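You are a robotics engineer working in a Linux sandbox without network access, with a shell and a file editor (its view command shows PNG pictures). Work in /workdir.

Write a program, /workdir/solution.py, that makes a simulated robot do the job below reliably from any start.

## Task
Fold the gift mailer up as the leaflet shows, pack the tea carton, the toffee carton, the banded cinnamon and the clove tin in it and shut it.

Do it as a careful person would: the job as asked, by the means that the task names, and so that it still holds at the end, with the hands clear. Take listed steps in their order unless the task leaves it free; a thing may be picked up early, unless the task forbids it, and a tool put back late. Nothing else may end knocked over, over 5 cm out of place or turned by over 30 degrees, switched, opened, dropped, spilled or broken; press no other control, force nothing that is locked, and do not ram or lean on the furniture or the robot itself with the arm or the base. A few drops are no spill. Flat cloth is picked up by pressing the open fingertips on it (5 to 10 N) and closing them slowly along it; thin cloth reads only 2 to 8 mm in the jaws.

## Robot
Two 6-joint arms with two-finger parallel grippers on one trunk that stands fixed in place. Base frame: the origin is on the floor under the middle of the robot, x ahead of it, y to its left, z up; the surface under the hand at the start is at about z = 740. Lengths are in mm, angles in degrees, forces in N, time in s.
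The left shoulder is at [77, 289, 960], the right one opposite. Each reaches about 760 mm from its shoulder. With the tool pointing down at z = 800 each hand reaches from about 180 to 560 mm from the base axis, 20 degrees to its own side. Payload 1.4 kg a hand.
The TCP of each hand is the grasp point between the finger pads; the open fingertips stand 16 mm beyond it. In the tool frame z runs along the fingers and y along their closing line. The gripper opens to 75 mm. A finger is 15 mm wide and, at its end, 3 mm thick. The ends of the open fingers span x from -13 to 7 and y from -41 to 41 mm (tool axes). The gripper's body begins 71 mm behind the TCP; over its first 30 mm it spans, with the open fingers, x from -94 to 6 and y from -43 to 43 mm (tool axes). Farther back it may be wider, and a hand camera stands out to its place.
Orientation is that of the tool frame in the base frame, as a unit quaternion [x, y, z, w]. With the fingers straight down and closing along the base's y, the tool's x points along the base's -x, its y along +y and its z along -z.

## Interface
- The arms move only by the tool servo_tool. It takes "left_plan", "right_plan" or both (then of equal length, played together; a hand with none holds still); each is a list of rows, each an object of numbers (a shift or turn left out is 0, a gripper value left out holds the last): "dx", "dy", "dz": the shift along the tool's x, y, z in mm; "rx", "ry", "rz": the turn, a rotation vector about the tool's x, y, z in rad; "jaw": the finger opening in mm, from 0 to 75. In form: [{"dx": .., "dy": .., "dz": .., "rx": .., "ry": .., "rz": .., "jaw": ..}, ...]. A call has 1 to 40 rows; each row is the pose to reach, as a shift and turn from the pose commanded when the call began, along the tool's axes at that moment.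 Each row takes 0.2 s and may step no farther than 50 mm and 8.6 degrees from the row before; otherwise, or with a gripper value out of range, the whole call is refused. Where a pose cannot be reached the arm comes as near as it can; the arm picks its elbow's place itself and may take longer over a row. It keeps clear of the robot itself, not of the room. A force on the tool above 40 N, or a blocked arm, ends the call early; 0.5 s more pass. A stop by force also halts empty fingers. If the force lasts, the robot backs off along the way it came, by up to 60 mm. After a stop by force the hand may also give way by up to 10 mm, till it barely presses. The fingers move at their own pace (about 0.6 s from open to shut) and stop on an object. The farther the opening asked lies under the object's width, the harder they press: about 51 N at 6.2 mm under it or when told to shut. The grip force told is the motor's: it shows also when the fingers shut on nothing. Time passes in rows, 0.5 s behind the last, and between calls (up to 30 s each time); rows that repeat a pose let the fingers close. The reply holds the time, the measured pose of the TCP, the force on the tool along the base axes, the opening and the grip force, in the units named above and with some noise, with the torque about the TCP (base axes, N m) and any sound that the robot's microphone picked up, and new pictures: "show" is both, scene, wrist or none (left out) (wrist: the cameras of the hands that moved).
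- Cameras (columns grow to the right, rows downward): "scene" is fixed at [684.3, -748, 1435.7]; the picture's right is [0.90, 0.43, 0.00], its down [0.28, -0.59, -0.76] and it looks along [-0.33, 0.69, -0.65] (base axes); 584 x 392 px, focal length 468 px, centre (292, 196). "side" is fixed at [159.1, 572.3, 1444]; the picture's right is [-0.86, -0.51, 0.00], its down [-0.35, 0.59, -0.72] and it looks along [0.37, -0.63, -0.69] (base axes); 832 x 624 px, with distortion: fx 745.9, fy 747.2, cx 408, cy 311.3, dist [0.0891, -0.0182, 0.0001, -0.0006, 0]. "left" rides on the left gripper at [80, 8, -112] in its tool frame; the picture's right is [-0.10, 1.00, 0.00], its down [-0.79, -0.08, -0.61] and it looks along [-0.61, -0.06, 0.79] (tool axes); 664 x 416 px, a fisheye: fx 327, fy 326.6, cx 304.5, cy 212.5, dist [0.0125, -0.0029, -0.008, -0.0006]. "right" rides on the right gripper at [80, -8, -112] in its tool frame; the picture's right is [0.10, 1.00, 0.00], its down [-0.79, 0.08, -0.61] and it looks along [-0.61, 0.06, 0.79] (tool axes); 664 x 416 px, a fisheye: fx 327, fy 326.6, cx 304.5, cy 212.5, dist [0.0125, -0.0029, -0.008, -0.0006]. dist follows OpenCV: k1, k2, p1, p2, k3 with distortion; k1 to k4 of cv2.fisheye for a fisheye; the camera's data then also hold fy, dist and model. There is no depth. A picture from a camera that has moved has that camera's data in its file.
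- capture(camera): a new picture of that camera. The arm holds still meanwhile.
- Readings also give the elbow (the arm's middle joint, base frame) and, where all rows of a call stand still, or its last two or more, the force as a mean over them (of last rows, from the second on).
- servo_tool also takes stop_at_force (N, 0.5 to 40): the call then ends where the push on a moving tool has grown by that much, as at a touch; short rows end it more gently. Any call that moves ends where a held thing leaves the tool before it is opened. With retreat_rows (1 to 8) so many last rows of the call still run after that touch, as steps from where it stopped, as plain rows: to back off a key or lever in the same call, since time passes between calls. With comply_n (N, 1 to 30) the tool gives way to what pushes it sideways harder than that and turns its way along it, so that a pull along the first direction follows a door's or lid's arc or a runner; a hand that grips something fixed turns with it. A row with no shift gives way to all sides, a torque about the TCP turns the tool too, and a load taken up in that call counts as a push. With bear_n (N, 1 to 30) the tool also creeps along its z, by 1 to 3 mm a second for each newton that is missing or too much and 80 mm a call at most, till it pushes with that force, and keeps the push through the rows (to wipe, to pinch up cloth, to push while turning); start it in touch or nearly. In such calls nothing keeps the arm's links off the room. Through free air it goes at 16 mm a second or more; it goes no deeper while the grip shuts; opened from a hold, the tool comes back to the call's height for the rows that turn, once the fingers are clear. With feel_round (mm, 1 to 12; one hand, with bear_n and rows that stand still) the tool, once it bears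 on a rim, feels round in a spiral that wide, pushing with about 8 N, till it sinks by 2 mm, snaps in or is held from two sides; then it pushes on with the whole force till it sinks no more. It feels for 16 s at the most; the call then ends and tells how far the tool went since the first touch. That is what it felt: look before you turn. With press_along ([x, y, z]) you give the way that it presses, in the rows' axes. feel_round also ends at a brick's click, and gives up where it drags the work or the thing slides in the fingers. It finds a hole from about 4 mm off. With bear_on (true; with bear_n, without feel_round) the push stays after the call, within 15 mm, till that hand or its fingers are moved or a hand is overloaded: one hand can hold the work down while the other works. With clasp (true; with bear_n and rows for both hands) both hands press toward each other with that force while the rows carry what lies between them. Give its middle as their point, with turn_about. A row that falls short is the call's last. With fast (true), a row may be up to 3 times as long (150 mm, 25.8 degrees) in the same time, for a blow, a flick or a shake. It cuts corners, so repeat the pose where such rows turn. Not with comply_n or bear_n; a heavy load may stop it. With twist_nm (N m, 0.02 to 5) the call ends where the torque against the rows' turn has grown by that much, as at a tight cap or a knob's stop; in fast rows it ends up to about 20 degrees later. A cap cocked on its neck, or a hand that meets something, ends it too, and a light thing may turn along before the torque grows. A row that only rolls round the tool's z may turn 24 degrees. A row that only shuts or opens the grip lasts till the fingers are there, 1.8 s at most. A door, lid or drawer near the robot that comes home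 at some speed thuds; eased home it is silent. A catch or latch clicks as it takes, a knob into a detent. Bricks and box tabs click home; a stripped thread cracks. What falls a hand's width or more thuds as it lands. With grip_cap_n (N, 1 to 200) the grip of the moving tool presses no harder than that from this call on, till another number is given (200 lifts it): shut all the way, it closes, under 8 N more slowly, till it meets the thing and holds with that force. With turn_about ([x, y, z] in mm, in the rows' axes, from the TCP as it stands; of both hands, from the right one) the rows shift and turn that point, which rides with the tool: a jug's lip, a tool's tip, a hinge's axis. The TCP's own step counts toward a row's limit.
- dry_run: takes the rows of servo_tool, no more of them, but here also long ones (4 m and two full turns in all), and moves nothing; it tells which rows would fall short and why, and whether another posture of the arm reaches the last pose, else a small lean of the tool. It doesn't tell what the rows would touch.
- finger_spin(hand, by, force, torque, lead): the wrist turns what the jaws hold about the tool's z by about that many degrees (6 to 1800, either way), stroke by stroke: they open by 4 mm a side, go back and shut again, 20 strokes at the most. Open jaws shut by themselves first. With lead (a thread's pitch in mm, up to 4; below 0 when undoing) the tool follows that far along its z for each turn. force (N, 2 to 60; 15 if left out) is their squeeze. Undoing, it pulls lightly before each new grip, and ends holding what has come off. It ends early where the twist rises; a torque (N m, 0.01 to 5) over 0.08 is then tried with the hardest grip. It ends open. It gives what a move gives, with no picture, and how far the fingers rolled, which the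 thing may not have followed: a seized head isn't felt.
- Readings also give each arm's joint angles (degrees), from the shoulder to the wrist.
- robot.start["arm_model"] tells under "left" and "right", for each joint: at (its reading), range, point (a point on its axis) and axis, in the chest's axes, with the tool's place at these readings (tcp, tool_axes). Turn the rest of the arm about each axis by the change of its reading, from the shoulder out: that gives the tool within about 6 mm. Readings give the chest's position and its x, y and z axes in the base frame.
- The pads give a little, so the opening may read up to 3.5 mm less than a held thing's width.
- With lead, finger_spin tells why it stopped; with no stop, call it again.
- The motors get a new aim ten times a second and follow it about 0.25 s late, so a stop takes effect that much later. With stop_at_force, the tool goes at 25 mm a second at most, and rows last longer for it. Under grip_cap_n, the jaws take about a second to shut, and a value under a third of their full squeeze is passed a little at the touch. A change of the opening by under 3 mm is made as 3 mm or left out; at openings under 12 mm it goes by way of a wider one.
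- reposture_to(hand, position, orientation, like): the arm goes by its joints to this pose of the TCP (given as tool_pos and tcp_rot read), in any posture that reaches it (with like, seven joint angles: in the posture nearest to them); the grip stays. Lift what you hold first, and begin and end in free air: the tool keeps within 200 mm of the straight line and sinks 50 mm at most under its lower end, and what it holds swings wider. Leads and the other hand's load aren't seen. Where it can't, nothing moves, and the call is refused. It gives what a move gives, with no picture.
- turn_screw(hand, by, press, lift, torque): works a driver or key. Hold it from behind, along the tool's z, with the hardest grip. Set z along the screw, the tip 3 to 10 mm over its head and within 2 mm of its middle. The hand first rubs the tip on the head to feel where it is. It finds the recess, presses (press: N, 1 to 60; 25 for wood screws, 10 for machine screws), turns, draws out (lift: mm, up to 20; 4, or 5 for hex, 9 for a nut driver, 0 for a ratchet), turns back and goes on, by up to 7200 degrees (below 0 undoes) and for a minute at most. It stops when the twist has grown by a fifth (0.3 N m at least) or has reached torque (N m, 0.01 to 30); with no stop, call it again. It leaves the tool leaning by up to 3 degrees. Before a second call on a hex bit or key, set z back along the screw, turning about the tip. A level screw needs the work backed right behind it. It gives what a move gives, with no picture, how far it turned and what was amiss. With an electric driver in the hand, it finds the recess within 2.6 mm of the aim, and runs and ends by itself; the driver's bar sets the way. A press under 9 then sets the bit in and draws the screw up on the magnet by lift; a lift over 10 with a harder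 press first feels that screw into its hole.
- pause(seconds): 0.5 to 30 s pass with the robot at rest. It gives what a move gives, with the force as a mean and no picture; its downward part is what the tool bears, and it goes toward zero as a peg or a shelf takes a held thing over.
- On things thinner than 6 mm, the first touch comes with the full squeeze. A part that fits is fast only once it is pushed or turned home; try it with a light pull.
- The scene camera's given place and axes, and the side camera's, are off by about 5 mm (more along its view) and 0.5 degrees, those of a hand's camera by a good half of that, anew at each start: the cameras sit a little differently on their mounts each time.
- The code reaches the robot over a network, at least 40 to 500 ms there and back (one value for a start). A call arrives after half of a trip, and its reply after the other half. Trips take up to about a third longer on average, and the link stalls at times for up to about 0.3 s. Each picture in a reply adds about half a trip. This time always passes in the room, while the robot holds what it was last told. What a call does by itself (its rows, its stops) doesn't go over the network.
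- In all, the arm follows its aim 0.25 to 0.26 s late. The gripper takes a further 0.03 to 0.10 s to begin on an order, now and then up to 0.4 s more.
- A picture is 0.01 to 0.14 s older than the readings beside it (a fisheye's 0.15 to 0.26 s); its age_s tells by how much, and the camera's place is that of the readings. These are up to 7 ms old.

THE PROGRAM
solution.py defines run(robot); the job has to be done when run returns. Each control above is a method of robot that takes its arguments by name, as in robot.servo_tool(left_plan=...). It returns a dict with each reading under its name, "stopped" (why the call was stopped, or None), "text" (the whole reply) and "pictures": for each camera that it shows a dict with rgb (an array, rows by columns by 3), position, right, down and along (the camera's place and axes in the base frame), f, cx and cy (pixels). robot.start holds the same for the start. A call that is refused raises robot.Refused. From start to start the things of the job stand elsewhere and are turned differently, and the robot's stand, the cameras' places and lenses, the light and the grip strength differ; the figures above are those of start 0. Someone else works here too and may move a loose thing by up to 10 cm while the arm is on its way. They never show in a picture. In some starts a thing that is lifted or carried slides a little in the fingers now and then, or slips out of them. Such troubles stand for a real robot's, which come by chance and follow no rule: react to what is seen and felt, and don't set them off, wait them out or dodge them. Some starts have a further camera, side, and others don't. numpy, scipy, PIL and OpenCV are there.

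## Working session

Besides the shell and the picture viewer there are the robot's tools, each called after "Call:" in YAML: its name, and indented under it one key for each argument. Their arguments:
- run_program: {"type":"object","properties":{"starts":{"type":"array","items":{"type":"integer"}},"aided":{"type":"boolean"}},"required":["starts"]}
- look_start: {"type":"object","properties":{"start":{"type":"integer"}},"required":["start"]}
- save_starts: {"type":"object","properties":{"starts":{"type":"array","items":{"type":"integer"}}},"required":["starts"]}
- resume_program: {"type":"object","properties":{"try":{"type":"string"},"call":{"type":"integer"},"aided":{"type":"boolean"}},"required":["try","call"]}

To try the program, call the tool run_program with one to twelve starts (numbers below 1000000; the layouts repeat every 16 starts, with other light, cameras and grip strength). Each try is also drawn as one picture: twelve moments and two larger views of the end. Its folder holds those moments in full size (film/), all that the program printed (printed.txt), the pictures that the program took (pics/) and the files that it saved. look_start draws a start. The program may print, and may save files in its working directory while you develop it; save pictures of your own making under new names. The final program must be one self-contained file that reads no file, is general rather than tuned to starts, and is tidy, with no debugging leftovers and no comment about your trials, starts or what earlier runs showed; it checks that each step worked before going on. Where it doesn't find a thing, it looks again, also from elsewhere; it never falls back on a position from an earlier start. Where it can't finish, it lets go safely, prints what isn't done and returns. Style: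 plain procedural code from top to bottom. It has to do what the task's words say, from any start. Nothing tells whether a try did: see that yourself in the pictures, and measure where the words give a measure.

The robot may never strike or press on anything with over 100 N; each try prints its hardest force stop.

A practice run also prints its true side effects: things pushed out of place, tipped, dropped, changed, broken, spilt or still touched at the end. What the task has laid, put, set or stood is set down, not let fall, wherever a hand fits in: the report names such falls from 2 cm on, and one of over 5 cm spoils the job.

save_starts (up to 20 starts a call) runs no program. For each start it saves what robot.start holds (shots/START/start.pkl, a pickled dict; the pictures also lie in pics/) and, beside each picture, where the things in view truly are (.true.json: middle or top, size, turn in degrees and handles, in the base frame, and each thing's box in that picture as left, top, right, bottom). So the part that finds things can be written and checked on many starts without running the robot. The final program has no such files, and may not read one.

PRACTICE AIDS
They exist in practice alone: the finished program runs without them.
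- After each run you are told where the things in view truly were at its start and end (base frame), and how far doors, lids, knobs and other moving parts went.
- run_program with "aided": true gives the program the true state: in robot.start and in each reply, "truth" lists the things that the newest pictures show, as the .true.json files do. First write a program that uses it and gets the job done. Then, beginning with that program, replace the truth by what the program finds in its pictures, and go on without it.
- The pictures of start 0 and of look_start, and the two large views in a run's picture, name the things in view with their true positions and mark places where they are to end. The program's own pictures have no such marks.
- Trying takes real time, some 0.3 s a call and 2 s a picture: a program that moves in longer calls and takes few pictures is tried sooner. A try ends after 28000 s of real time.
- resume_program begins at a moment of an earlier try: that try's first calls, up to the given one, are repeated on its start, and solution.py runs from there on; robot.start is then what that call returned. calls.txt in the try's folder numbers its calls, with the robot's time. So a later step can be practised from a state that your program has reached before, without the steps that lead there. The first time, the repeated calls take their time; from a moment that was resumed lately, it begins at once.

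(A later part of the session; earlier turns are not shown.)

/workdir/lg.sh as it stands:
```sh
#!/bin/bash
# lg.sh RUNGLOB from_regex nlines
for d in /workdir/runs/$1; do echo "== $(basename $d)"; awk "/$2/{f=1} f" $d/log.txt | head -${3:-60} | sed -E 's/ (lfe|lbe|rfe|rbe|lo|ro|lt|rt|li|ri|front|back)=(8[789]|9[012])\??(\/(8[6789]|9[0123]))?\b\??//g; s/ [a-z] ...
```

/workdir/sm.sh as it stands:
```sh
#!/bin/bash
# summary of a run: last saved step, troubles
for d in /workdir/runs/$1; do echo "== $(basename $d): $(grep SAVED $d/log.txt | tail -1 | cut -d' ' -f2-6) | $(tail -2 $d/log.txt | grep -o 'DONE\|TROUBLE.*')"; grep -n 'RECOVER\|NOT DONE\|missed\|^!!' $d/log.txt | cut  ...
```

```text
truly, parts that move: gift mailer left wall top turns from 90 (shut) to 0 (open) degrees: 0 at the start, -0.2 to 0 on the way, -0.1 at the end; gift mailer left inner wall turns from 90 (shut) to 0 (open) degrees: 0 at the start, 0 to 0.1 on the way, 0.1 at the end; gift mailer left outer wall turns from 90 (shut) to 0 (open) degrees: -0 at the start, -0 to 0.3 on the way, 0 at the end; gift mailer left front ear turns from 90 (shut) to 0 (open) degrees: -0 at the start, -0 to 0.1 on the way, 0.1 at the end; gift mailer right outer wall turns from 90 (shut) to 0 (open) degrees: -0 at the start, -0 to 0.4 on the way, 0.3 at the end; gift mailer right back ear turns from 90 (shut) to 0 (open) degrees: 0 at the start, 0 to 0.4 on the way, 0.4 at the end; gift mailer left back ear turns from 90 (shut) to 0 (open) degrees: 0 at the start, 0 to 0.4 on the way, 0.4 at the end; gift mailer right wall top turns from 90 (shut) to 0 (open) degrees: 0 at the start, 0 to 0 on the way, -0 at the end
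trouble: a move ended early (out of reach)
trouble: a move ended early (out of reach)
trouble: a move ended early (out of reach)

start 61: the program ran to its end; ended at 298 s after 165 calls; force stops 0; side effects: none; picture: runs/089_start61/film.png
truly, at the start (base frame, mm): gift mailer middle [307.0, -25.0, 741.0], turned -60.0 degrees; tea carton middle [235.0, 311.0, 750.0], turned -104.0 degrees; gift mailer inside top [310.0, -23.0, 743.0], turned -60.0 degrees; toffee carton middle [422.0, 292.0, 749.0], turned -119.0 degrees; banded cinnamon middle [360.0, -445.0, 749.0], turned 122.0 degrees; clove tin middle [253.0, -290.0, 749.0], turned -156.0 degrees; gift mailer left outer wall middle [238.0, 91.0, 741.0], turned to -0.0 degrees (shut 90.0, open 0.0); gift mailer left wall top middle [221.0, 122.0, 741.0], turned to 0.0 degrees (shut 90.0, open 0.0); gift mailer left back ear middle [318.0, 127.0, 741.0], turned to 0.0 degrees (shut 90.0, open 0.0); gift mailer left front ear middle [169.0, 39.0, 741.0], turned to -0.0 degrees (shut 90.0, open 0.0); gift mailer right front ear middle [296.0, -176.0, 741.0], turned to -0.0 degrees (shut 90.0, open 0.0); gift mailer left inner wall middle [203.0, 151.0, 741.0], turned to 0.0 degrees (shut 90.0, open 0.0); gift mailer back wall middle [383.0, 20.0, 741.0], turned to -0.0 degrees (shut 90.0, open 0.0); gift mailer right outer wall middle [375.0, -141.0, 741.0], turned to -0.0 degrees (shut 90.0, open 0.0); gift mailer front wall middle [231.0, -69.0, 741.0], turned to 0.0 degrees (shut 90.0, open 0.0); gift mailer right wall top middle [393.0, -171.0, 741.0], turned to 0.0 degrees (shut 90.0, open 0.0)
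truly, at the end (base frame, mm): gift mailer middle [357.0, -16.0, 741.0], turned -71.0 degrees; tea carton middle [358.0, 382.0, 750.0], turned 179.0 degrees; gift mailer inside top [361.0, -15.0, 743.0], turned -71.0 degrees; toffee carton middle [471.0, 379.0, 749.0], turned 180.0 degrees; banded cinnamon middle [360.0, -445.0, 749.0], turned 122.0 degrees; clove tin middle [461.0, -388.0, 749.0], turned 129.0 degrees; gift mailer left inner wall middle [290.0, 176.0, 742.0], turned to -0.0 degrees (shut 90.0, open 0.0); gift mailer left wall top middle [301.0, 144.0, 742.0], turned to -0.0 degrees (shut 90.0, open 0.0); gift mailer right front ear middle [316.0, -163.0, 742.0], turned to 0.0 degrees (shut 90.0, open 0.0); gift mailer left outer wall middle [312.0, 111.0, 742.0], turned to 0.1 degrees (shut 90.0, open 0.0); gift mailer left back ear middle [398.0, 130.0, 742.0], turned to 0.3 degrees (shut 90.0, open 0.0); gift mailer right inner wall middle [424.0, -209.0, 742.0], turned to 0.1 degrees (shut 90.0, open 0.0); gift mailer right wall top middle [413.0, -177.0, 742.0], turned to -0.1 degrees (shut 90.0, open 0.0); gift mailer right outer wall middle [401.0, -144.0, 742.0], turned to 0.1 degrees (shut 90.0, open 0.0); gift mailer left front ear middle [234.0, 73.0, 742.0], turned to 0.1 degrees (shut 90.0, open 0.0); gift mailer left lid wing middle [484.0, 150.0, 742.0], turned to 0.2 degrees (shut 90.0, open 0.0)
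truly, parts that move: gift mailer left outer wall turns from 90 (shut) to 0 (open) degrees: -0 at the start, -0 to 0.2 on the way, 0.1 at the end; gift mailer left wall top turns from 90 (shut) to 0 (open) degrees: 0 at the start, 0 to 0 on the way, -0 at the end; gift mailer left back ear turns from 90 (shut) to 0 (open) degrees: 0 at the start, 0 to 0.4 on the way, 0.3 at the end; gift mailer left front ear turns from 90 (shut) to 0 (open) degrees: -0 at the start, -0 to 0.1 on the way, 0.1 at the end; gift mailer right front ear turns from 90 (shut) to 0 (open) degrees: -0 at the start, -0 to -0 on the way, 0 at the end; gift mailer left inner wall turns from 90 (shut) to 0 (open) degrees: 0 at the start, 0 to 0 on the way, -0 at the end; gift mailer back wall turns from 90 (shut) to 0 (open) degrees: -0 at the start, -0 to -0 on the way, -0 at the end; gift mailer right outer wall turns from 90 (shut) to 0 (open) degrees: -0 at the start, -0 to 0.1 on the way, 0.1 at the end
trouble: a move ended early (out of reach)
trouble: a move ended early (out of reach)
trouble: a move ended early (out of reach)
trouble: a move ended early (out of reach)

start 49: the program ran to its end; ended at 1463 s after 529 calls; force stops 0; side effects: none; picture: runs/089_start49/film.png
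truly, at the start (base frame, mm): gift mailer middle [431.0, -209.0, 741.0], turned -68.0 degrees; tea carton middle [558.0, 156.0, 750.0], turned 133.0 degrees; gift mailer inside top [435.0, -208.0, 743.0], turned -68.0 degrees; toffee carton middle [676.0, 64.0, 749.0], turned -121.0 degrees; banded cinnamon middle [613.0, -562.0, 749.0], turned -70.0 degrees; clove tin middle [661.0, -360.0, 749.0], turned 131.0 degrees; gift mailer front wall middle [350.0, -243.0, 741.0], turned to 0.0 degrees (shut 90.0, open 0.0); gift mailer left front ear middle [303.0, -127.0, 741.0], turned to -0.0 degrees (shut 90.0, open 0.0); gift mailer right front ear middle [398.0, -358.0, 741.0], turned to -0.0 degrees (shut 90.0, open 0.0); gift mailer left outer wall middle [380.0, -85.0, 741.0], turned to -0.0 degrees (shut 90.0, open 0.0); gift mailer right outer wall middle [482.0, -334.0, 741.0], turned to -0.0 degrees (shut 90.0, open 0.0); gift mailer left wall top middle [366.0, -52.0, 741.0], turned to 0.0 degrees (shut 90.0, open 0.0); gift mailer back wall middle [512.0, -176.0, 741.0], turned to -0.0 degrees (shut 90.0, open 0.0); gift mailer right wall top middle [496.0, -366.0, 741.0], turned to 0.0 degrees (shut 90.0, open 0.0); gift mailer left inner wall middle [353.0, -21.0, 741.0], turned to 0.0 degrees (shut 90.0, open 0.0); gift mailer left back ear middle [463.0, -61.0, 741.0], turned to 0.0 degrees (shut 90.0, open 0.0)
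truly, at the end (base frame, mm): gift mailer middle [405.0, -5.0, 741.0], turned -89.0 degrees; tea carton middle [410.0, -13.0, 753.0], turned -180.0 degrees; gift mailer inside top [409.0, -5.0, 743.0], turned -89.0 degrees; toffee carton middle [410.0, 47.0, 752.0], turned 180.0 degrees; banded cinnamon middle [409.0, -66.0, 752.0], turned 1.0 degrees; clove tin middle [417.0, -11.0, 772.0], turned 143.0 degrees; gift mailer left wall top middle [404.0, 95.0, 805.0], turned to 85.9 degrees (shut 90.0, open 0.0); gift mailer right wall top middle [407.0, -105.0, 805.0], turned to 89.7 degrees (shut 90.0, open 0.0); gift mailer left outer wall middle [404.0, 99.0, 773.0], turned to 89.6 degrees (shut 90.0, open 0.0); gift mailer right front ear middle [375.0, -106.0, 772.0], turned to 89.5 degrees (shut 90.0, open 0.0); gift mailer right lid wing middle [406.0, -96.0, 782.0], turned to 93.3 degrees (shut 90.0, open 0.0); gift mailer left front ear middle [372.0, 95.0, 772.0], turned to 89.5 degrees (shut 90.0, open 0.0); gift mailer right outer wall middle [407.0, -109.0, 773.0], turned to 89.6 degrees (shut 90.0, open 0.0); gift mailer left lid wing middle [404.0, 85.0, 782.0], turned to 95.3 degrees (shut 90.0, open 0.0); gift mailer left inner wall middle [404.0, 91.0, 774.0], turned to 93.5 degrees (shut 90.0, open 0.0); gift mailer right inner wall middle [407.0, -101.0, 774.0], turned to 89.7 degrees (shut 90.0, open 0.0)
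truly, parts that move: gift mailer front wall turns from 90 (shut) to 0 (open) degrees: 0 at the start, 0 to 141.2 on the way, 89.4 at the end; gift mailer left front ear turns from 90 (shut) to 0 (open) degrees: -0 at the start, -13 to 155.6 on the way, 89.5 at the end; gift mailer right front ear turns from 90 (shut) to 0 (open) degrees: -0 at the start, -13 to 155.9 on the way, 89.5 at the end; gift mailer left outer wall turns from 90 (shut) to 0 (open) degrees: -0 at the start, -0.6 to 90.4 on the way, 89.6 at the end; gift mailer right outer wall turns from 90 (shut) to 0 (open) degrees: -0 at the start, -0.1 to 90.5 on the way, 89.6 at the end; gift mailer left wall top turns from 90 (shut) to 0 (open) degrees: 0 at the start, -5.5 to 98.8 on the way, 85.9 at the end; gift mailer back wall turns from 90 (shut) to 0 (open) degrees: -0 at the start, -0.1 to 150.3 on the way, 91 at the end; gift mailer right wall top turns from 90 (shut) to 0 (open) degrees: 0 at the start, -0.9 to 98.5 on the way, 89.7 at the end

start 54: the program ran to its end; ended at 1417 s after 583 calls; force stops 0; side effects: none; picture: runs/089_start54/film.png
truly, at the start (base frame, mm): gift mailer middle [573.0, -241.0, 741.0], turned 106.0 degrees; tea carton middle [610.0, 124.0, 750.0], turned 88.0 degrees; gift mailer inside top [569.0, -242.0, 743.0], turned 106.0 degrees; toffee carton middle [339.0, 155.0, 749.0], turned -32.0 degrees; banded cinnamon middle [322.0, -471.0, 749.0], turned 111.0 degrees; clove tin middle [409.0, -537.0, 749.0], turned 78.0 degrees; gift mailer right lid wing middle [374.0, -177.0, 741.0], turned to 0.0 degrees (shut 90.0, open 0.0); gift mailer tuck flap middle [325.0, -310.0, 741.0], turned to -0.0 degrees (shut 90.0, open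 0.0); gift mailer right back ear middle [456.0, -144.0, 741.0], turned to 0.0 degrees (shut 90.0, open 0.0); gift mailer lid middle [405.0, -288.0, 741.0], turned to -0.0 degrees (shut 90.0, open 0.0); gift mailer right inner wall middle [518.0, -44.0, 741.0], turned to 0.0 degrees (shut 90.0, open 0.0); gift mailer right wall top middle [527.0, -78.0, 741.0], turned to 0.0 degrees (shut 90.0, open 0.0); gift mailer right outer wall middle [537.0, -111.0, 741.0], turned to -0.0 degrees (shut 90.0, open 0.0); gift mailer left lid wing middle [435.0, -399.0, 741.0], turned to 0.0 degrees (shut 90.0, open 0.0); gift mailer back wall middle [488.0, -265.0, 741.0], turned to -0.0 degrees (shut 90.0, open 0.0); gift mailer left back ear middle [523.0, -385.0, 741.0], turned to 0.0 degrees (shut 90.0, open 0.0)
truly, at the end (base frame, mm): gift mailer middle [387.0, -6.0, 741.0], turned -89.0 degrees; tea carton middle [391.0, -13.0, 753.0], turned -179.0 degrees; gift mailer inside top [391.0, -6.0, 743.0], turned -89.0 degrees; toffee carton middle [389.0, 47.0, 752.0], turned 0.0 degrees; banded cinnamon middle [396.0, -65.0, 752.0], turned -179.0 degrees; clove tin middle [404.0, -12.0, 772.0], turned 70.0 degrees; gift mailer right wall top middle [388.0, -106.0, 805.0], turned to 83.9 degrees (shut 90.0, open 0.0); gift mailer left wall top middle [386.0, 95.0, 805.0], turned to 89.7 degrees (shut 90.0, open 0.0); gift mailer right front ear middle [357.0, -106.0, 772.0], turned to 89.5 degrees (shut 90.0, open 0.0); gift mailer right outer wall middle [388.0, -109.0, 773.0], turned to 89.6 degrees (shut 90.0, open 0.0); gift mailer right lid wing middle [389.0, -96.0, 780.0], turned to 94.0 degrees (shut 90.0, open 0.0); gift mailer right inner wall middle [388.0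, -102.0, 774.0], turned to 95.4 degrees (shut 90.0, open 0.0); gift mailer left outer wall middle [386.0, 98.0, 773.0], turned to 89.6 degrees (shut 90.0, open 0.0); gift mailer left front ear middle [355.0, 94.0, 772.0], turned to 89.5 degrees (shut 90.0, open 0.0); gift mailer left lid wing middle [387.0, 85.0, 780.0], turned to 94.1 degrees (shut 90.0, open 0.0); gift mailer left inner wall middle [386.0, 91.0, 774.0], turned to 89.7 degrees (shut 90.0, open 0.0)
truly, parts that move: gift mailer right lid wing turns from 90 (shut) to 0 (open) degrees: 0 at the start, 0 to 157.6 on the way, 94 at the end; gift mailer tuck flap turns from 90 (shut) to 0 (open) degrees: -0 at the start, -0 to 137.1 on the way, 89 at the end; gift mailer right back ear turns from 90 (shut) to 0 (open) degrees: 0 at the start, -35.9 to 147.6 on the way, 89.5 at the end; gift mailer lid turns from 90 (shut) to 0 (open) degrees: -0 at the start, -2.6 to 91.3 on the way, 90.6 at the end; gift mailer right inner wall turns from 90 (shut) to 0 (open) degrees: 0 at the start, -1 to 104.2 on the way, 95.4 at the end; gift mailer right wall top turns from 90 (shut) to 0 (open) degrees: 0 at the start, -0.2 to 97.7 on the way, 83.9 at the end; gift mailer right outer wall turns from 90 (shut) to 0 (open) degrees: -0 at the start, -0.1 to 90.4 on the way, 89.6 at the end; gift mailer left lid wing turns from 90 (shut) to 0 (open) degrees: 0 at the start, 0 to 157.7 on the way, 94.1 at the end
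trouble: the fingers slipped off the right inner wall

start 59: the program ran to its end; ended at 1802 s after 788 calls; force stops 0; side effects: none; picture: runs/089_start59/film.png
truly, at the start (base frame, mm): gift mailer middle [406.0, 49.0, 741.0], turned -133.0 degrees; tea carton middle [333.0, 302.0, 750.0], turned -142.0 degrees; gift mailer inside top [408.0, 46.0, 743.0], turned -133.0 degrees; toffee carton middle [528.0, 308.0, 749.0], turned -179.0 degrees; banded cinnamon middle [315.0, -328.0, 749.0], turned 1.0 degrees; clove tin middle [451.0, -244.0, 749.0], turned 107.0 degrees; gift mailer left front ear middle [427.0, 199.0, 741.0], turned to -0.0 degrees (shut 90.0, open 0.0); gift mailer front wall middle [341.0, 108.0, 741.0], turned to 0.0 degrees (shut 90.0, open 0.0); gift mailer right inner wall middle [266.0, -101.0, 741.0], turned to 0.0 degrees (shut 90.0, open 0.0); gift mailer right wall top middle [290.0, -76.0, 741.0], turned to 0.0 degrees (shut 90.0, open 0.0); gift mailer left outer wall middle [498.0, 147.0, 741.0], turned to -0.0 degrees (shut 90.0, open 0.0); gift mailer right outer wall middle [314.0, -50.0, 741.0], turned to -0.0 degrees (shut 90.0, open 0.0); gift mailer left wall top middle [521.0, 173.0, 741.0], turned to 0.0 degrees (shut 90.0, open 0.0); gift mailer right front ear middle [257.0, 16.0, 741.0], turned to -0.0 degrees (shut 90.0, open 0.0); gift mailer right back ear middle [384.0, -102.0, 741.0], turned to 0.0 degrees (shut 90.0, open 0.0); gift mailer left inner wall middle [545.0, 198.0, 741.0], turned to 0.0 degrees (shut 90.0, open 0.0)
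truly, at the end (base frame, mm): gift mailer middle [389.0, -9.0, 741.0], turned -94.0 degrees; tea carton middle [392.0, -16.0, 753.0], turned 177.0 degrees; gift mailer inside top [393.0, -9.0, 743.0], turned -94.0 degrees; toffee carton middle [395.0, 43.0, 752.0], turned 175.0 degrees; banded cinnamon middle [385.0, -71.0, 752.0], turned -1.0 degrees; clove tin middle [405.0, -17.0, 772.0], turned -151.0 degrees; gift mailer right wall top middle [383.0, -109.0, 805.0], turned to 82.2 degrees (shut 90.0, open 0.0); gift mailer left wall top middle [396.0, 91.0, 804.0], turned to 92.8 degrees (shut 90.0, open 0.0); gift mailer right outer wall middle [383.0, -112.0, 773.0], turned to 89.6 degrees (shut 90.0, open 0.0); gift mailer right lid wing middle [384.0, -100.0, 779.0], turned to 93.1 degrees (shut 90.0, open 0.0); gift mailer right front ear middle [351.0, -107.0, 772.0], turned to 89.5 degrees (shut 90.0, open 0.0); gift mailer left front ear middle [364.0, 93.0, 772.0], turned to 89.5 degrees (shut 90.0, open 0.0); gift mailer right inner wall middle [383.0, -105.0, 774.0], turned to 97.1 degrees (shut 90.0, open 0.0); gift mailer left outer wall middle [396.0, 94.0, 773.0], turned to 89.6 degrees (shut 90.0, open 0.0); gift mailer left lid wing middle [396.0, 81.0, 780.0], turned to 93.9 degrees (shut 90.0, open 0.0); gift mailer left inner wall middle [395.0, 87.0, 773.0], turned to 86.6 degrees (shut 90.0, open 0.0)
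truly, parts that move: gift mailer left front ear turns from 90 (shut) to 0 (open) degrees: -0 at the start, -9.5 to 155.5 on the way, 89.5 at the end; gift mailer front wall turns from 90 (shut) to 0 (open) degrees: 0 at the start, 0 to 139.5 on the way, 89.3 at the end; gift mailer right inner wall turns from 90 (shut) to 0 (open) degrees: 0 at the start, -0.1 to 109.7 on the way, 97.1 at the end; gift mailer right wall top turns from 90 (shut) to 0 (open) degrees: 0 at the start, -0.1 to 97.7 on the way, 82.2 at the end; gift mailer left outer wall turns from 90 (shut) to 0 (open) degrees: -0 at the start, -0.8 to 90.5 on the way, 89.6 at the end; gift mailer right outer wall turns from 90 (shut) to 0 (open) degrees: -0 at the start, -0.2 to 90.4 on the way, 89.6 at the end; gift mailer left wall top turns from 90 (shut) to 0 (open) degrees: 0 at the start, -5.4 to 98.7 on the way, 92.8 at the end; gift mailer right front ear turns from 90 (shut) to 0 (open) degrees: -0 at the start, -9.5 to 155.5 on the way, 89.5 at the end
trouble: the fingers slipped off the front wall
trouble: the fingers slipped off the right inner wall
trouble: the banded cinnamon could not be set ready

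start 62: the program ran to its end; ended at 729 s after 280 calls; force stops 0; side effects: none; picture: runs/089_start62/film.png
truly, at the start (base frame, mm): gift mailer middle [425.0, -103.0, 741.0], turned -110.0 degrees; tea carton middle [629.0, 51.0, 750.0], turned -93.0 degrees; gift mailer inside top [429.0, -105.0, 743.0], turned -110.0 degrees; toffee carton middle [483.0, 215.0, 749.0], turned 141.0 degrees; banded cinnamon middle [445.0, -424.0, 749.0], turned -157.0 degrees; clove tin middle [619.0, -329.0, 749.0], turned 170.0 degrees; gift mailer left front ear middle [386.0, 44.0, 741.0], turned to -0.0 degrees (shut 90.0, open 0.0); gift mailer right front ear middle [301.0, -191.0, 741.0], turned to -0.0 degrees (shut 90.0, open 0.0); gift mailer right wall top middle [366.0, -263.0, 741.0], turned to 0.0 degrees (shut 90.0, open 0.0); gift mailer right inner wall middle [355.0, -295.0, 741.0], turned to 0.0 degrees (shut 90.0, open 0.0); gift mailer front wall middle [342.0, -73.0, 741.0], turned to 0.0 degrees (shut 90.0, open 0.0); gift mailer right outer wall middle [378.0, -230.0, 741.0], turned to -0.0 degrees (shut 90.0, open 0.0); gift mailer left outer wall middle [471.0, 24.0, 741.0], turned to -0.0 degrees (shut 90.0, open 0.0); gift mailer right back ear middle [463.0, -250.0, 741.0], turned to 0.0 degrees (shut 90.0, open 0.0); gift mailer left wall top middle [483.0, 56.0, 741.0], turned to 0.0 degrees (shut 90.0, open 0.0); gift mailer left inner wall middle [495.0, 89.0, 741.0], turned to 0.0 degrees (shut 90.0, open 0.0)
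truly, at the end (base frame, mm): gift mailer middle [378.0, 0.0, 741.0], turned -90.0 degrees; tea carton middle [369.0, 384.0, 750.0], turned -1.0 degrees; gift mailer inside top [382.0, 0.0, 743.0], turned -90.0 degrees; toffee carton middle [479.0, 383.0, 749.0], turned 180.0 degrees; banded cinnamon middle [445.0, -424.0, 749.0], turned -157.0 degrees; clove tin middle [445.0, -540.0, 749.0], turned 178.0 degrees; gift mailer left lid wing middle [455.0, 115.0, 858.0], turned to 0.4 degrees (shut 90.0, open 0.0); gift mailer right lid wing middle [454.0, -116.0, 858.0], turned to 0.3 degrees (shut 90.0, open 0.0); gift mailer right inner wall middle [377.0, -202.0, 753.0], turned to 21.7 degrees (shut 90.0, open 0.0); gift mailer left inner wall middle [379.0, 203.0, 748.0], turned to 13.3 degrees (shut 90.0, open 0.0); gift mailer left front ear middle [344.0, 99.0, 774.0], turned to 92.9 degrees (shut 90.0, open 0.0); gift mailer right front ear middle [342.0, -99.0, 774.0], turned to 92.5 degrees (shut 90.0, open 0.0); gift mailer left wall top middle [379.0, 170.0, 742.0], turned to -1.1 degrees (shut 90.0, open 0.0); gift mailer right wall top middle [377.0, -170.0, 742.0], turned to 0.7 degrees (shut 90.0, open 0.0); gift mailer left back ear middle [416.0, 100.0, 776.0], turned to 88.0 degrees (shut 90.0, open 0.0); gift mailer left outer wall middle [379.0, 135.0, 742.0], turned to 0.3 degrees (shut 90.0, open 0.0)
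truly, parts that move: gift mailer left front ear turns from 90 (shut) to 0 (open) degrees: -0 at the start, -11.9 to 156 on the way, 92.9 at the end; gift mailer right front ear turns from 90 (shut) to 0 (open) degrees: -0 at the start, -11.9 to 155.2 on the way, 92.5 at the end; gift mailer right wall top turns from 90 (shut) to 0 (open) degrees: 0 at the start, 0 to 1.1 on the way, 0.7 at the end; gift mailer right inner wall turns from 90 (shut) to 0 (open) degrees: 0 at the start, 0 to 52 on the way, 21.7 at the end; gift mailer front wall turns from 90 (shut) to 0 (open) degrees: 0 at the start, 0 to 140.7 on the way, 83.9 at the end; gift mailer right outer wall turns from 90 (shut) to 0 (open) degrees: -0 at the start, -0.1 to 0.4 on the way, 0 at the end; gift mailer left outer wall turns from 90 (shut) to 0 (open) degrees: -0 at the start, -0.2 to 2.1 on the way, 0.3 at the end; gift mailer right back ear turns from 90 (shut) to 0 (open) degrees: 0 at the start, -39.6 to 0.6 on the way, -22.8 at the end

start 51: the program ran to its end; ended at 1444 s after 560 calls; force stops 0; side effects: none; picture: runs/089_start51/film.png
truly, at the start (base frame, mm): gift mailer middle [444.0, -171.0, 741.0], turned -156.0 degrees; tea carton middle [413.0, 346.0, 750.0], turned 39.0 degrees; gift mailer inside top [445.0, -175.0, 743.0], turned -156.0 degrees; toffee carton middle [295.0, 170.0, 749.0], turned 19.0 degrees; banded cinnamon middle [297.0, -472.0, 749.0], turned 49.0 degrees; clove tin middle [294.0, -359.0, 749.0], turned 86.0 degrees; gift mailer right back ear middle [365.0, -302.0, 741.0], turned to 0.0 degrees (shut 90.0, open 0.0); gift mailer right outer wall middle [321.0, -227.0, 741.0], turned to -0.0 degrees (shut 90.0,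 open 0.0); gift mailer right wall top middle [289.0, -241.0, 741.0], turned to 0.0 degrees (shut 90.0, open 0.0); gift mailer back wall middle [480.0, -252.0, 741.0], turned to -0.0 degrees (shut 90.0, open 0.0); gift mailer right lid wing middle [410.0, -378.0, 741.0], turned to 0.0 degrees (shut 90.0, open 0.0); gift mailer right inner wall middle [257.0, -255.0, 741.0], turned to 0.0 degrees (shut 90.0, open 0.0); gift mailer lid middle [515.0, -331.0, 741.0], turned to -0.0 degrees (shut 90.0, open 0.0); gift mailer right front ear middle [294.0, -143.0, 741.0], turned to -0.0 degrees (shut 90.0, open 0.0); gift mailer front wall middle [408.0, -91.0, 741.0], turned to 0.0 degrees (shut 90.0, open 0.0); gift mailer tuck flap middle [549.0, -406.0, 741.0], turned to -0.0 degrees (shut 90.0, open 0.0)
truly, at the end (base frame, mm): gift mailer middle [383.0, -5.0, 741.0], turned -90.0 degrees; tea carton middle [397.0, -15.0, 753.0], turned -1.0 degrees; gift mailer inside top [387.0, -5.0, 743.0], turned -90.0 degrees; toffee carton middle [390.0, 48.0, 752.0], turned -1.0 degrees; banded cinnamon middle [380.0, -66.0, 752.0], turned 1.0 degrees; clove tin middle [396.0, -9.0, 772.0], turned 168.0 degrees; gift mailer right wall top middle [382.0, -105.0, 805.0], turned to 82.7 degrees (shut 90.0, open 0.0); gift mailer left wall top middle [383.0, 96.0, 805.0], turned to 83.5 degrees (shut 90.0, open 0.0); gift mailer right lid wing middle [382.0, -94.0, 783.0], turned to 95.4 degrees (shut 90.0, open 0.0); gift mailer right outer wall middle [382.0, -108.0, 773.0], turned to 89.6 degrees (shut 90.0, open 0.0); gift mailer right inner wall middle [382.0, -101.0, 774.0], turned to 96.6 degrees (shut 90.0, open 0.0); gift mailer left lid wing middle [383.0, 86.0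, 783.0], turned to 94.2 degrees (shut 90.0, open 0.0); gift mailer left outer wall middle [383.0, 99.0, 773.0], turned to 89.6 degrees (shut 90.0, open 0.0); gift mailer left front ear middle [351.0, 96.0, 772.0], turned to 89.5 degrees (shut 90.0, open 0.0); gift mailer left inner wall middle [383.0, 92.0, 774.0], turned to 95.9 degrees (shut 90.0, open 0.0); gift mailer right back ear middle [413.0, -105.0, 771.0], turned to 89.5 degrees (shut 90.0, open 0.0)
truly, parts that move: gift mailer right back ear turns from 90 (shut) to 0 (open) degrees: 0 at the start, -47.7 to 140.6 on the way, 89.5 at the end; gift mailer right outer wall turns from 90 (shut) to 0 (open) degrees: -0 at the start, -0.1 to 90.4 on the way, 89.6 at the end; gift mailer right wall top turns from 90 (shut) to 0 (open) degrees: 0 at the start, -0.6 to 92.3 on the way, 82.7 at the end; gift mailer back wall turns from 90 (shut) to 0 (open) degrees: -0 at the start, -0.1 to 153.3 on the way, 91 at the end; gift mailer right lid wing turns from 90 (shut) to 0 (open) degrees: 0 at the start, 0 to 159.7 on the way, 95.4 at the end; gift mailer right inner wall turns from 90 (shut) to 0 (open) degrees: 0 at the start, 0 to 108.6 on the way, 96.6 at the end; gift mailer lid turns from 90 (shut) to 0 (open) degrees: -0 at the start, -1.8 to 91.5 on the way, 87.5 at the end; gift mailer right front ear turns from 90 (shut) to 0 (open) degrees: -0 at the start, -8.6 to 153.8 on the way, 89.5 at the end

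start 60: the program ran to its end; ended at 1601 s after 609 calls; force stops 0; side effects: none; picture: runs/089_start60/film.png
truly, at the start (base frame, mm): gift mailer middle [465.0, 66.0, 741.0], turned -108.0 degrees; tea carton middle [321.0, 214.0, 750.0], turned 174.0 degrees; gift mailer inside top [469.0, 65.0, 743.0], turned -108.0 degrees; toffee carton middle [457.0, 351.0, 749.0], turned -58.0 degrees; banded cinnamon middle [714.0, -328.0, 749.0], turned 122.0 degrees; clove tin middle [404.0, -321.0, 749.0], turned -129.0 degrees; gift mailer front wall middle [382.0, 93.0, 741.0], turned to 0.0 degrees (shut 90.0, open 0.0); gift mailer right front ear middle [345.0, -26.0, 741.0], turned to -0.0 degrees (shut 90.0, open 0.0); gift mailer right inner wall middle [403.0, -128.0, 741.0], turned to 0.0 degrees (shut 90.0, open 0.0); gift mailer right wall top middle [414.0, -95.0, 741.0], turned to 0.0 degrees (shut 90.0, open 0.0); gift mailer right outer wall middle [424.0, -62.0, 741.0], turned to -0.0 degrees (shut 90.0, open 0.0); gift mailer left front ear middle [421.0, 212.0, 741.0], turned to -0.0 degrees (shut 90.0, open 0.0); gift mailer right back ear middle [510.0, -79.0, 741.0], turned to 0.0 degrees (shut 90.0, open 0.0); gift mailer left outer wall middle [506.0, 195.0, 741.0], turned to -0.0 degrees (shut 90.0, open 0.0); gift mailer left wall top middle [517.0, 228.0, 741.0], turned to 0.0 degrees (shut 90.0, open 0.0); gift mailer left inner wall middle [527.0, 261.0, 741.0], turned to 0.0 degrees (shut 90.0, open 0.0)
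truly, at the end (base frame, mm): gift mailer middle [386.0, 0.0, 741.0], turned -88.0 degrees; tea carton middle [394.0, -8.0, 753.0], turned -179.0 degrees; gift mailer inside top [390.0, 0.0, 743.0], turned -88.0 degrees; toffee carton middle [389.0, 52.0, 752.0], turned 1.0 degrees; banded cinnamon middle [397.0, -58.0, 752.0], turned -178.0 degrees; clove tin middle [403.0, -7.0, 772.0], turned 131.0 degrees; gift mailer left wall top middle [384.0, 101.0, 805.0], turned to 89.5 degrees (shut 90.0, open 0.0); gift mailer right wall top middle [389.0, -100.0, 805.0], turned to 85.6 degrees (shut 90.0, open 0.0); gift mailer left lid wing middle [383.0, 90.0, 783.0], turned to 94.7 degrees (shut 90.0, open 0.0); gift mailer left outer wall middle [384.0, 104.0, 773.0], turned to 89.6 degrees (shut 90.0, open 0.0); gift mailer right lid wing middle [388.0, -89.0, 783.0], turned to 95.2 degrees (shut 90.0, open 0.0); gift mailer right front ear middle [358.0, -101.0, 772.0], turned to 89.5 degrees (shut 90.0, open 0.0); gift mailer left front ear middle [352.0, 100.0, 772.0], turned to 89.5 degrees (shut 90.0, open 0.0); gift mailer right outer wall middle [389.0, -103.0, 773.0], turned to 89.6 degrees (shut 90.0, open 0.0); gift mailer left inner wall middle [384.0, 97.0, 774.0], turned to 89.9 degrees (shut 90.0, open 0.0); gift mailer right inner wall middle [389.0, -96.0, 774.0], turned to 93.7 degrees (shut 90.0, open 0.0)
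truly, parts that move: gift mailer front wall turns from 90 (shut) to 0 (open) degrees: 0 at the start, 0 to 139.7 on the way, 89.4 at the end; gift mailer right front ear turns from 90 (shut) to 0 (open) degrees: -0 at the start, -9.8 to 155.9 on the way, 89.5 at the end; gift mailer right inner wall turns from 90 (shut) to 0 (open) degrees: 0 at the start, 0 to 109.9 on the way, 93.7 at the end; gift mailer right wall top turns from 90 (shut) to 0 (open) degrees: 0 at the start, -1.2 to 98.4 on the way, 85.6 at the end; gift mailer right outer wall turns from 90 (shut) to 0 (open) degrees: -0 at the start, -0.1 to 90.4 on the way, 89.6 at the end; gift mailer left front ear turns from 90 (shut) to 0 (open) degrees: -0 at the start, -9.8 to 155.6 on the way, 89.5 at the end; gift mailer right back ear turns from 90 (shut) to 0 (open) degrees: 0 at the start, -35.5 to 146.2 on the way, 89.5 at the end; gift mailer left outer wall turns from 90 (shut) to 0 (open) degrees: -0 at the start, -1.2 to 90.5 on the way, 89.6 at the end
trouble: the banded cinnamon could not be set ready
```

```bash
cd /workdir; ./sm.sh '089_*' 130 | grep -v "can't take that pose" | cut -c1-135; grep -h "SAVED shut" runs/089*/log.txt | grep -o "\] front.*\|SAVED shut call [0-9]*" | grep -o " lid=[^ ]*\| tuck=[^ ]*\|call [0-9]*" | tr '\n' ' '
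```

```text
== 089_start49: shut call 529 t 1460.3 | DONE
== 089_start51: shut call 560 t 1442.4 | DONE
6:missed l [-372.9    3.2   11.1] F [-0.5  0.9  3.1] w 0.0 41.2 [444 -171 -66]
== 089_start54: shut call 583 t 1416.1 | DONE
49:RECOVER the fingers slipped off the right inner wall
51:NOT DONE {'right inner': 21}
== 089_start56: lay_blank call 74 t 151.2 | TROUBLE could not fold: front
20:!! servo_tool None left hand out of reach, approached as far as the arm can: row 18 (row 18: the arm would meet the other arm; 
22:RECOVER a move ended early (out of reach)
23:!! servo_tool None left hand out of reach, approached as far as the arm can: row 1 (row 1: the arm would meet the other arm; sh
26:NOT DONE {'front': 16}
27:!! servo_tool None left hand out of reach, approached as far as the arm can: row 18 (row 18: the arm would meet the other arm; 
29:RECOVER a move ended early (out of reach)
30:!! servo_tool None left hand out of reach, approached as far as the arm can: row 1 (row 1: the arm would meet the other arm; sh
33:NOT DONE {'front': 16}
34:!! servo_tool None left hand out of reach, approached as far as the arm can: row 18 (row 18: the arm would meet the other arm; 
36:RECOVER a move ended early (out of reach)
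37:!! servo_tool None left hand out of reach, approached as far as the arm can: row 1 (row 1: the arm would meet the other arm; sh
40:NOT DONE {'front': 16}
== 089_start57: lay_blank call 104 t 208.8 | TROUBLE could not fold: front
25:!! servo_tool None left hand out of reach, approached as far as the arm can: row 15 (row 15: the arm would meet the other arm; 
27:RECOVER a move ended early (out of reach)
29:NOT DONE {'front': 16}
30:!! servo_tool None left hand out of reach, approached as far as the arm can: row 14 (row 14: the arm would meet the other arm; 
32:!! servo_tool None left hand out of reach, approached as far as the arm can: row 1 (row 1: the arm would meet the other arm; sh
34:RECOVER a move ended early (out of reach)
36:NOT DONE {'front': 16}
37:!! servo_tool None left hand out of reach, approached as far as the arm can: row 14 (row 14: the arm would meet the other arm; 
39:!! servo_tool None left hand out of reach, approached as far as the arm can: row 1 (row 1: the arm would meet the other arm; sh
41:RECOVER a move ended early (out of reach)
43:NOT DONE {'front': 16}
== 089_start58: shut call 589 t 1387.1 | DONE
71:RECOVER a move ended early (stopped in row 1 (right hand): the held thing left the tool; the commanded pose is now the measured
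== 089_start59: shut call 788 t 1800.2 | DONE
45:RECOVER the fingers slipped off the front wall
47:NOT DONE {'front': 16}
76:RECOVER the fingers slipped off the right inner wall
78:NOT DONE {'right inner': 21}
115:RECOVER the banded cinnamon could not be set ready
== 089_start60: shut call 609 t 1598.4 | DONE
74:RECOVER the banded cinnamon could not be set ready
== 089_start61: lay_blank call 121 t 219.8 | TROUBLE could not fold: front
6:!! servo_tool None left hand out of reach, approached as far as the arm can: row 3 (row 3: the arm would meet the robot's body; 
8:RECOVER a move ended early (out of reach)
29:!! servo_tool None left hand out of reach, approached as far as the arm can: row 17 (row 17: the arm would meet the other arm; 
31:RECOVER a move ended early (out of reach)
32:!! servo_tool None left hand out of reach, approached as far as the arm can: row 1 (row 1: the arm would meet the other arm; sh
35:NOT DONE {'front': 16}
36:!! servo_tool None left hand out of reach, approached as far as the arm can: row 17 (row 17: the arm would meet the other arm; 
38:RECOVER a move ended early (out of reach)
40:NOT DONE {'front': 16}
41:!! servo_tool None left hand out of reach, approached as far as the arm can: row 17 (row 17: the arm would meet the other arm; 
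43:RECOVER a move ended early (out of reach)
45:NOT DONE {'front': 16}
== 089_start62: raise_back call 185 t 440.4 | TROUBLE could not fold: right back ear, right front ear
51:NOT DONE {'right back ear': 90, 'right front ear': 90}
56:NOT DONE {'right back ear': 90, 'right front ear': 90}
61:NOT DONE {'right back ear': 90, 'right front ear': 90}
call 529  lid=89?/87  tuck=91?/89 call 560  lid=88?/89  tuck=92?/87 call 583  lid=91?/87  tuck=89?/110 call 589  lid=91?/89  tuck=88?/105 call 788  lid=91?/89  tuck=89?/87 call 609  lid=87?/88  tuck=92?/108 
```

```bash
cd /workdir && for s in 49 51 54 58 59 60; do echo == $s; awk '/SAVED turn_flaps_in/{f=1} f' runs/089_start$s/log.txt | grep -v "^  fit.*'\([0-9]*\)ri'\] " | sed -E 's/ (lfe|lbe|rfe|rbe|lo|ro|lt|rt|li|ri)=[^ ]*//g; s/\[.[0-9]+le.*mis/mis/' | cut -c1-150; done
```

```text
== 49
SAVED turn_flaps_in call 495 t 1387.2 [402 -4 3][407.6  -9.1   2.8] front=90?/89 back=90?/91 tuck=42/43 lw=95/98 rw=93/95
wedge [403 -4 3] front=90? back=91 lid=9 tuck=132 lw=95 rw=93
in [413 -2 3] front=90 back=91 lid=74 tuck=124 lw=95? rw=93
free [407 -5 0] front=89 back=91 lid=77 tuck=100 lw=95 rw=93?
pressed [405 -4 1] front=89 back=91 lid=92 tuck=88 lw=95 rw=93?
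  fit mis 0.003 [405 -5 1][409.3 -11.9   0. ] front=89?/90 back=91?/92 lid=89?/87 tuck=91?/89 lw=95/98 rw=93/95
SAVED shut call 529 t 1460.3 [405 -5 1][409.3 -11.9   0. ] front=89?/90 back=91?/92 lid=89?/87 tuck=91?/89 lw=95/98 rw=93/95
DONE
== 51
SAVED turn_flaps_in call 525 t 1371.7 [382 -2 2][382.5  -3.8   1.6] front=90?/90 back=90?/90 lid=1?/2 tuck=41/42 lw=94/95 rw=96/96
wedge [382 -2 2] front=90? back=90 lid=10 tuck=136 lw=94 rw=95
   (lost)
in [390 1 2] front=90 back=91 lid=73 tuck=126 lw=94? rw=95
free [383 -4 -1] front=89 back=91 lid=74 tuck=102 lw=94 rw=95?
pressed [382 -4 0] front=89 back=91 lid=92 tuck=88 lw=94 rw=95?
  fit mis 0.002 [383 -5 0][384.7  -6.6  -0.4] front=89?/92 back=91/90 lid=88?/89 tuck=92?/87 lw=94/95 rw=95/96
SAVED shut call 560 t 1442.4 [383 -5 0][384.7  -6.6  -0.4] front=89?/92 back=91/90 lid=88?/89 tuck=92?/87 lw=94/95 rw=95/96
DONE
== 54
SAVED turn_flaps_in call 548 t 1352.4 [386 -2 0][384.8  -1.9  -0.4] front=91?/89 back=90?/89 lid=0?/2 tuck=42?/43 lw=94/94 rw=94/94
wedge [386 -2 0] front=91? back=90 lid=7 tuck=135 lw=94 rw=94
in [386 -2 0] front=90 back=91 lid=75 tuck=132 lw=94? rw=94
   (lost)
free [387 -4 0] front=89 back=91 lid=80 tuck=98 lw=94 rw=94?
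pressed [387 -4 1] front=89 back=91 lid=91 tuck=88 lw=94 rw=94?
  fit mis 0.003 [387 -6 1][385.7  -5.    0.4] front=89?/90 back=91?/92 lid=91?/87 tuck=89?/89 lw=94/94 rw=94/94
   rescan {'tuck': np.float64(109.02709402587428)}
  fit mis 0.003 [387 -6 1][386.7  -5.1   0.4] front=89?/90 back=91?/92 lid=91?/87 tuck=89?/110 lw=94/94 rw=94/94
SAVED shut call 583 t 1416.1 [387 -6 1][386.7  -5.1   0.4] front=89?/90 back=91?/92 lid=91?/87 tuck=89?/110 lw=94/94 rw=94/94
DONE
== 58
SAVED turn_flaps_in call 554 t 1324.2 [412 -8 3][407.8 -10.2   3.1] front=90?/89 back=90?/90 tuck=43?/44 lw=94/97 rw=93/95
wedge [412 -8 3] front=90? back=91 lid=9 tuck=135 lw=94 rw=93
   (lost)
in [423 -3 3] front=90 back=91 lid=73 tuck=125 lw=94? rw=93
free [413 -10 0] front=89 back=91 lid=73 tuck=102 lw=94 rw=93?
pressed [410 -8 1] front=89 back=91 lid=91 tuck=88 lw=94 rw=93?
  fit mis 0.004 [411 -9 1][406.7 -13.6   0.4] front=89?/90 back=91?/91 lid=91?/89 tuck=88?/90 lw=94/97 rw=93/95
   rescan {'tuck': np.float64(105.10175511599098)}
  fit mis 0.004 [411 -9 1][406.4 -13.6   0.4] front=89?/90 back=91?/92 lid=91?/89 tuck=88?/105 lw=94/97 rw=93/95
SAVED shut call 589 t 1387.1 [411 -9 1][406.4 -13.6   0.4] front=89?/90 back=91?/92 lid=91?/89 tuck=88?/105 lw=94/97 rw=93/95
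DONE
== 59
SAVED turn_flaps_in call 752 t 1730.7 [392 -8 -3][389.1 -11.4  -3.5] front=91?/89 back=90?/89 lid=0?/3 tuck=43/43 lw=94/95 rw=93/94
wedge [392 -8 -3] front=91 back=91? lid=8 tuck=133 lw=94 rw=93
   (lost)
in [395 -6 -3] front=91 back=91 lid=74 tuck=130 lw=94? rw=93
   (lost)
free [392 -11 -5] front=89 back=91 lid=77 tuck=100 lw=94 rw=93?
pressed [389 -8 -4] front=89 back=91 lid=91 tuck=88 lw=94 rw=93?
  fit mis 0.002 [389 -9 -4][386.1 -13.7  -3.8] front=89?/90 back=91?/91 lid=91?/89 tuck=89?/87 lw=94/95 rw=93/94
SAVED shut call 788 t 1800.2 [389 -9 -4][386.1 -13.7  -3.8] front=89?/90 back=91?/91 lid=91?/89 tuck=89?/87 lw=94/95 rw=93/94
DONE
== 60
SAVED turn_flaps_in call 574 t 1523.8 [388 1 2][391.3   3.    2. ] front=91?/89 back=90?/89 lid=1?/3 tuck=42/43 lw=95/94 rw=95/96
wedge [388 1 2] front=91? back=89 lid=8 tuck=136 lw=95 rw=95
   (lost)
in [390 2 2] front=90 back=91 lid=74 tuck=129 lw=95? rw=95
free [388 -2 1] front=89 back=91 lid=78 tuck=99 lw=95 rw=95?
pressed [386 2 2] front=89 back=91 lid=92 tuck=88 lw=95 rw=95?
  fit mis 0.003 [386 0 2][388.6   2.6   2. ] front=89?/90 back=91?/90 lid=87?/89 tuck=92?/88 lw=95/94 rw=95/96
   rescan {'tuck': np.float64(107.80071304546529)}
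  fit mis 0.003 [386 0 2][389.    2.6   2. ] front=89?/90 back=91?/92 lid=87?/88 tuck=92?/108 lw=95/94 rw=95/96
SAVED shut call 609 t 1598.4 [386 0 2][389.    2.6   2. ] front=89?/90 back=91?/92 lid=87?/88 tuck=92?/108 lw=95/94 rw=95/96
DONE
```

```bash
cd /workdir && ./lg.sh '089_start62' 'SAVED raise_side' 26 230; ./lg.sh '089_start58' 'SAVED roll_sides' 14 200;  ./lg.sh '089_start60' 'SAVED roll_sides' 14 200; ./lg.sh '089_start59' 'SAVED roll_sides' 12 200
```

```text
== 089_start62
SAVED raise_side_edges call 153 t 340.4 [403 5 -4][408.8 6.4 -3.8] front=83?/84 li=22/23 rfe=-1/-6 ri=22/23
f 36le, 37ri 402 0.78 mis 0.004 [406 6 -5][410.4 8.2 -3.7] front=82/83 back=22/22 li=22/23 rfe=-1/-6 ri=22?/23
back max [405 6 -5] front=81 back=151 lid=2 lbe=-12? lt=-5 li=4 rbe=-40 ri=22?
f 38le, 39ri, 40sc 1370 0.4 mis 0.001 [405 6 -5][411. 7. -4.2] front=81?/80 lbe=-19?/-19 li=13/12 rfe=-1/-6 rbe=-19/-18 ri=22/23
SAVED raise_back call 185 t 440.4 [405 6 -5][411. 7. -4.2] front=81?/80 lbe=-19?/-19 li=13/12 rfe=-1/-6 rbe=-19/-18 ri=22/23
f 41ri 304 0.66 mis 0.002 [402 4 -5][409. 4.8 -5.2] lbe=-19/-19 li=13/12 rfe=-1?/-6 rbe=-19?/-18 ri=22?/23
f 42le, 43ri, 44sc 1440 0.44 mis 0.001 [386 -4 -1][392.4 -2.9 -0.8] front=84?/85 back=84/86 lbe=-19/-19 li=13/12 rfe=-1/-6 rbe=-18/-18 ri=22/23
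f 45le 381 0.7 mis 0.001 [387 -3 -1][394.4 -2.7 -0.8] back=83/86 lbe=-19?/-19 li=13?/12 rfe=-1/-6 rbe=-18/-18 ri=22/23
f 46le, 47ri, 48sc 1428 0.42 mis 0.001 [387 -3 -1][393.7 -2. -0.8] front=84?/83 back=74/77 lfe=93/93 li=13/12 rfe=-1/-5 rbe=-18?/-18 ri=22/23
f 49ri 375 0.41 mis 0.002 [385 -4 -2][391.4 -2.9 -1.2] back=76/77 lfe=93/93 li=13/12 rfe=-1?/-5 rbe=-18?/-18 ri=22?/23
f 50le, 51ri, 52sc 1298 0.43 mis 0.003 [385 -3 -1][390.6 -1.8 -0.8] front=84?/82 back=78/81 lfe=93/93 li=13/12 rfe=93/93 rbe=-22?/91 ri=22/23
 rescan {right back ear: np.float64(-24.107075409780123)}
f 50le, 51ri, 52sc 1376 0.4 mis 0.001 [385 -3 -1][390.6 -1.7 -0.8] front=84?/82 back=78/81 lfe=93/93 li=13/12 rfe=93/93 rbe=-22?/-22 ri=22/23
NOT DONE {right back ear: 90, right front ear: 90}
f 53ri 375 0.38 mis 0.001 [380 -4 -1][387.1 -3.2 -1.2] back=80/81 lfe=93/93 li=13/12 rfe=93/93 rbe=-22?/-22 ri=22?/23
f 54le, 55ri, 56sc 1377 0.45 mis 0.003 [381 -1 0][387.7 -0.3 0.1] front=84?/83 back=69/72 lfe=93/93 li=13/12 rfe=93/92 rbe=-16?/91 ri=22/23
 rescan {right back ear: np.float64(-19.492002153746682)}
f 54le, 55ri, 56sc 1466 0.44 mis 0.001 [381 -1 0][387.7 -0.3 0.1] front=84?/83 back=69/72 lfe=93/93 li=13/12 rfe=93/92 rbe=-16?/-17 ri=22/23
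NOT DONE {right back ear: 90, right front ear: 90}
f 57ri 375 0.48 mis 0.001 [378 -1 -1][383.7 0. -0.2] back=72/72 lfe=93/93 li=13/12 rfe=93/92 rbe=-16?/-17 ri=22?/23
f 58le, 59ri, 60sc 1322 0.44 mis 0.003 [378 0 0][383.8 0.8 0. ] front=84?/82 back=77/81 lfe=93/93 li=13/12 rbe=-23?/89 ri=22/23
 rescan {right back ear: np.float64(-20.57066880946968)}
f 58le, 59ri, 60sc 1402 0.41 mis 0.001 [378 0 0][383.8 0.9 0. ] front=84?/82 back=77/81 lfe=93/93 li=13/12 rbe=-23?/-22 ri=22/23
NOT DONE {right back ear: 90, right front ear: 90}
TROUBLE could not fold: right back ear, right front ear
[378 0 0][383.8 0.9 0. ] front=84?/82 back=77/81 lfe=93/93 li=13/12 rbe=-23?/-22 ri=22/23
== 089_start58
SAVED roll_sides call 360 t 912.8 [411 -6 2][406.5 -9.1 2.5] lt=83/90 li=96/90
seen banded cinnamon [ 358.5 -387.5 740. 0. ] [364.0, -384.0, 749.0] 179.0
held r [ -64. -378.5 15.6] F [ 1. 0.2 -2.5] w 28.1 11.0 [411 -6 2] lt=83 li=96
f 70le 322 0.48 mis 0.002 [411 -6 2][406.4 -9.6 2.5] lt=83/90 li=96/90
 (lost)
RECOVER a move ended early (stopped in row 1 (right hand): the held thing left the tool; the commanded pose is now the measured one)
f 71le, 72ri, 73sc 917 0.56 mis 0.001 [411 -6 2][406.6 -9.5 2.5] lt=83/90 li=96/90
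 goods {tea: ([44, 390, 10], -2, 0), tof: ([109, 487, 9], -3, 0), ban: ([-60, -370, 9], -15, 0), clo: ([105, -461, 9], -10, 0)}
 found banded cinnamon [-28.5 72.8 0. ] -86.4
seen toffee carton [492. 480.5 740. 0. ] [494.0, 482.0, 749.0] 0.0
held l [107.3 484.8 16.8] F [ 1. 0.6 -1.9] w 42.4 9.0 [411 -6 2] lt=83? li=96?
f 74le, 75ri, 76sc 887 0.51 mis 0.002 [411 -6 2][406.9 -9. 2.6] lt=83/90 li=96/90
 goods {tea: ([44, 389, 10], -2, 0), tof: ([109, 493, 9], -3, 0), ban: ([-61, -371, 9], -15, 0), clo: ([105, -461, 9], -10, 0)}
 found toffee carton [107.7 500.6 0. ] -7.105427357601002e-15
== 089_start60
SAVED roll_sides call 346 t 986.9 [400 -4 0][402.5 -1.6 -0.2] rt=86/90 ri=93/90
seen banded cinnamon [ 494.5 -453. 740. 0. ] [489.0, -455.0, 749.0] -180.0
held r [ 92.8 -451.3 13.6] F [-0.1 0.2 0.1] w 28.1 13.5 [400 -4 0] rt=86? ri=93?
f 62le 319 0.46 mis 0.002 [400 -4 0][402.2 -3. -0.3] rt=86?/90 ri=93?/90
f 63ri 214 0.75 mis 0.003 [400 -4 0][403.4 -0.9 0. ] rt=86/90 ri=93/90
f 64le, 65ri, 66sc 777 0.49 mis 0.001 [400 -3 0][403.2 -1.3 -0.3] rt=86/90 ri=93/90
 goods {tea: ([-55, 402, 10], 0, 0), tof: ([56, 383, 9], 1, 0), ban: ([1, -63, 12], 1, 0), clo: ([-2, -388, 9], -7, 0)}
 found banded cinnamon [ 12.2 119.3 0. ] 10.8
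seen banded cinnamon [378.5 43.5 740. 81. ] [408.0, -65.0, 752.0] -178.0
seen banded cinnamon [ 290.5 220. 740. -148.5] [373.0, 60.0, 753.0] -149.0
seen banded cinnamon [243. 308.5 740. 91.8] [378.0, 51.0, 760.0] -150.0
seen banded cinnamon [253. 128.5 740. -86.4] [387.0, 32.0, 752.0] -158.0
seen banded cinnamon [347.5 30. 740. -43.2] [387.0, 32.0, 752.0] -158.0
RECOVER the banded cinnamon could not be set ready
== 089_start59
SAVED roll_sides call 544 t 1290.3 [388 0 1][385.1 -3.6 1.1] rt=82/90 ri=97/90
seen banded cinnamon [ 360. -381.5 740. 0. ] [359.0, -378.0, 749.0] 0.0
held r [ -33.6 -376.8 13.6] F [-0.3 0.2 0.3] w 28.1 10.1 [388 0 1] rt=82? ri=97?
f 109le 335 0.64 mis 0.002 [388 0 1][384.7 -3.9 1.3] rt=82?/90 ri=97?/90
f 110ri 234 0.67 mis 0.003 [388 0 1][384.7 -2.2 1.4] rt=82/90 ri=97/90
f 111le, 112ri, 113sc 834 0.82 mis 0.001 [389 1 1][386.2 -2.5 1.1] rt=82/90 ri=97/90
 goods {tea: ([-33, 391, 10], -3, 0), tof: ([130, 390, 9], -1, 0), ban: ([3, -58, 12], 3, 0), clo: ([80, -376, 9], -28, 0)}
 found banded cinnamon [ 9.3 106.9 0. ] 29.700000000000003
RECOVER the banded cinnamon could not be set ready
f 114le, 115ri, 116sc 780 0.64 mis 0.001 [396 -7 -4][392.8 -9.7 -4.1] rt=82/90 ri=97/90
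 goods {tea: ([-75, 393, 10], 2, 0), tof: ([88, 407, 9], 4, 0), ban: ([3, -57, 12], 2, 0), clo: ([106, -361, 9], -23, 0)}
 found banded cinnamon [-22.2 62.3 0. ] 86.4
```

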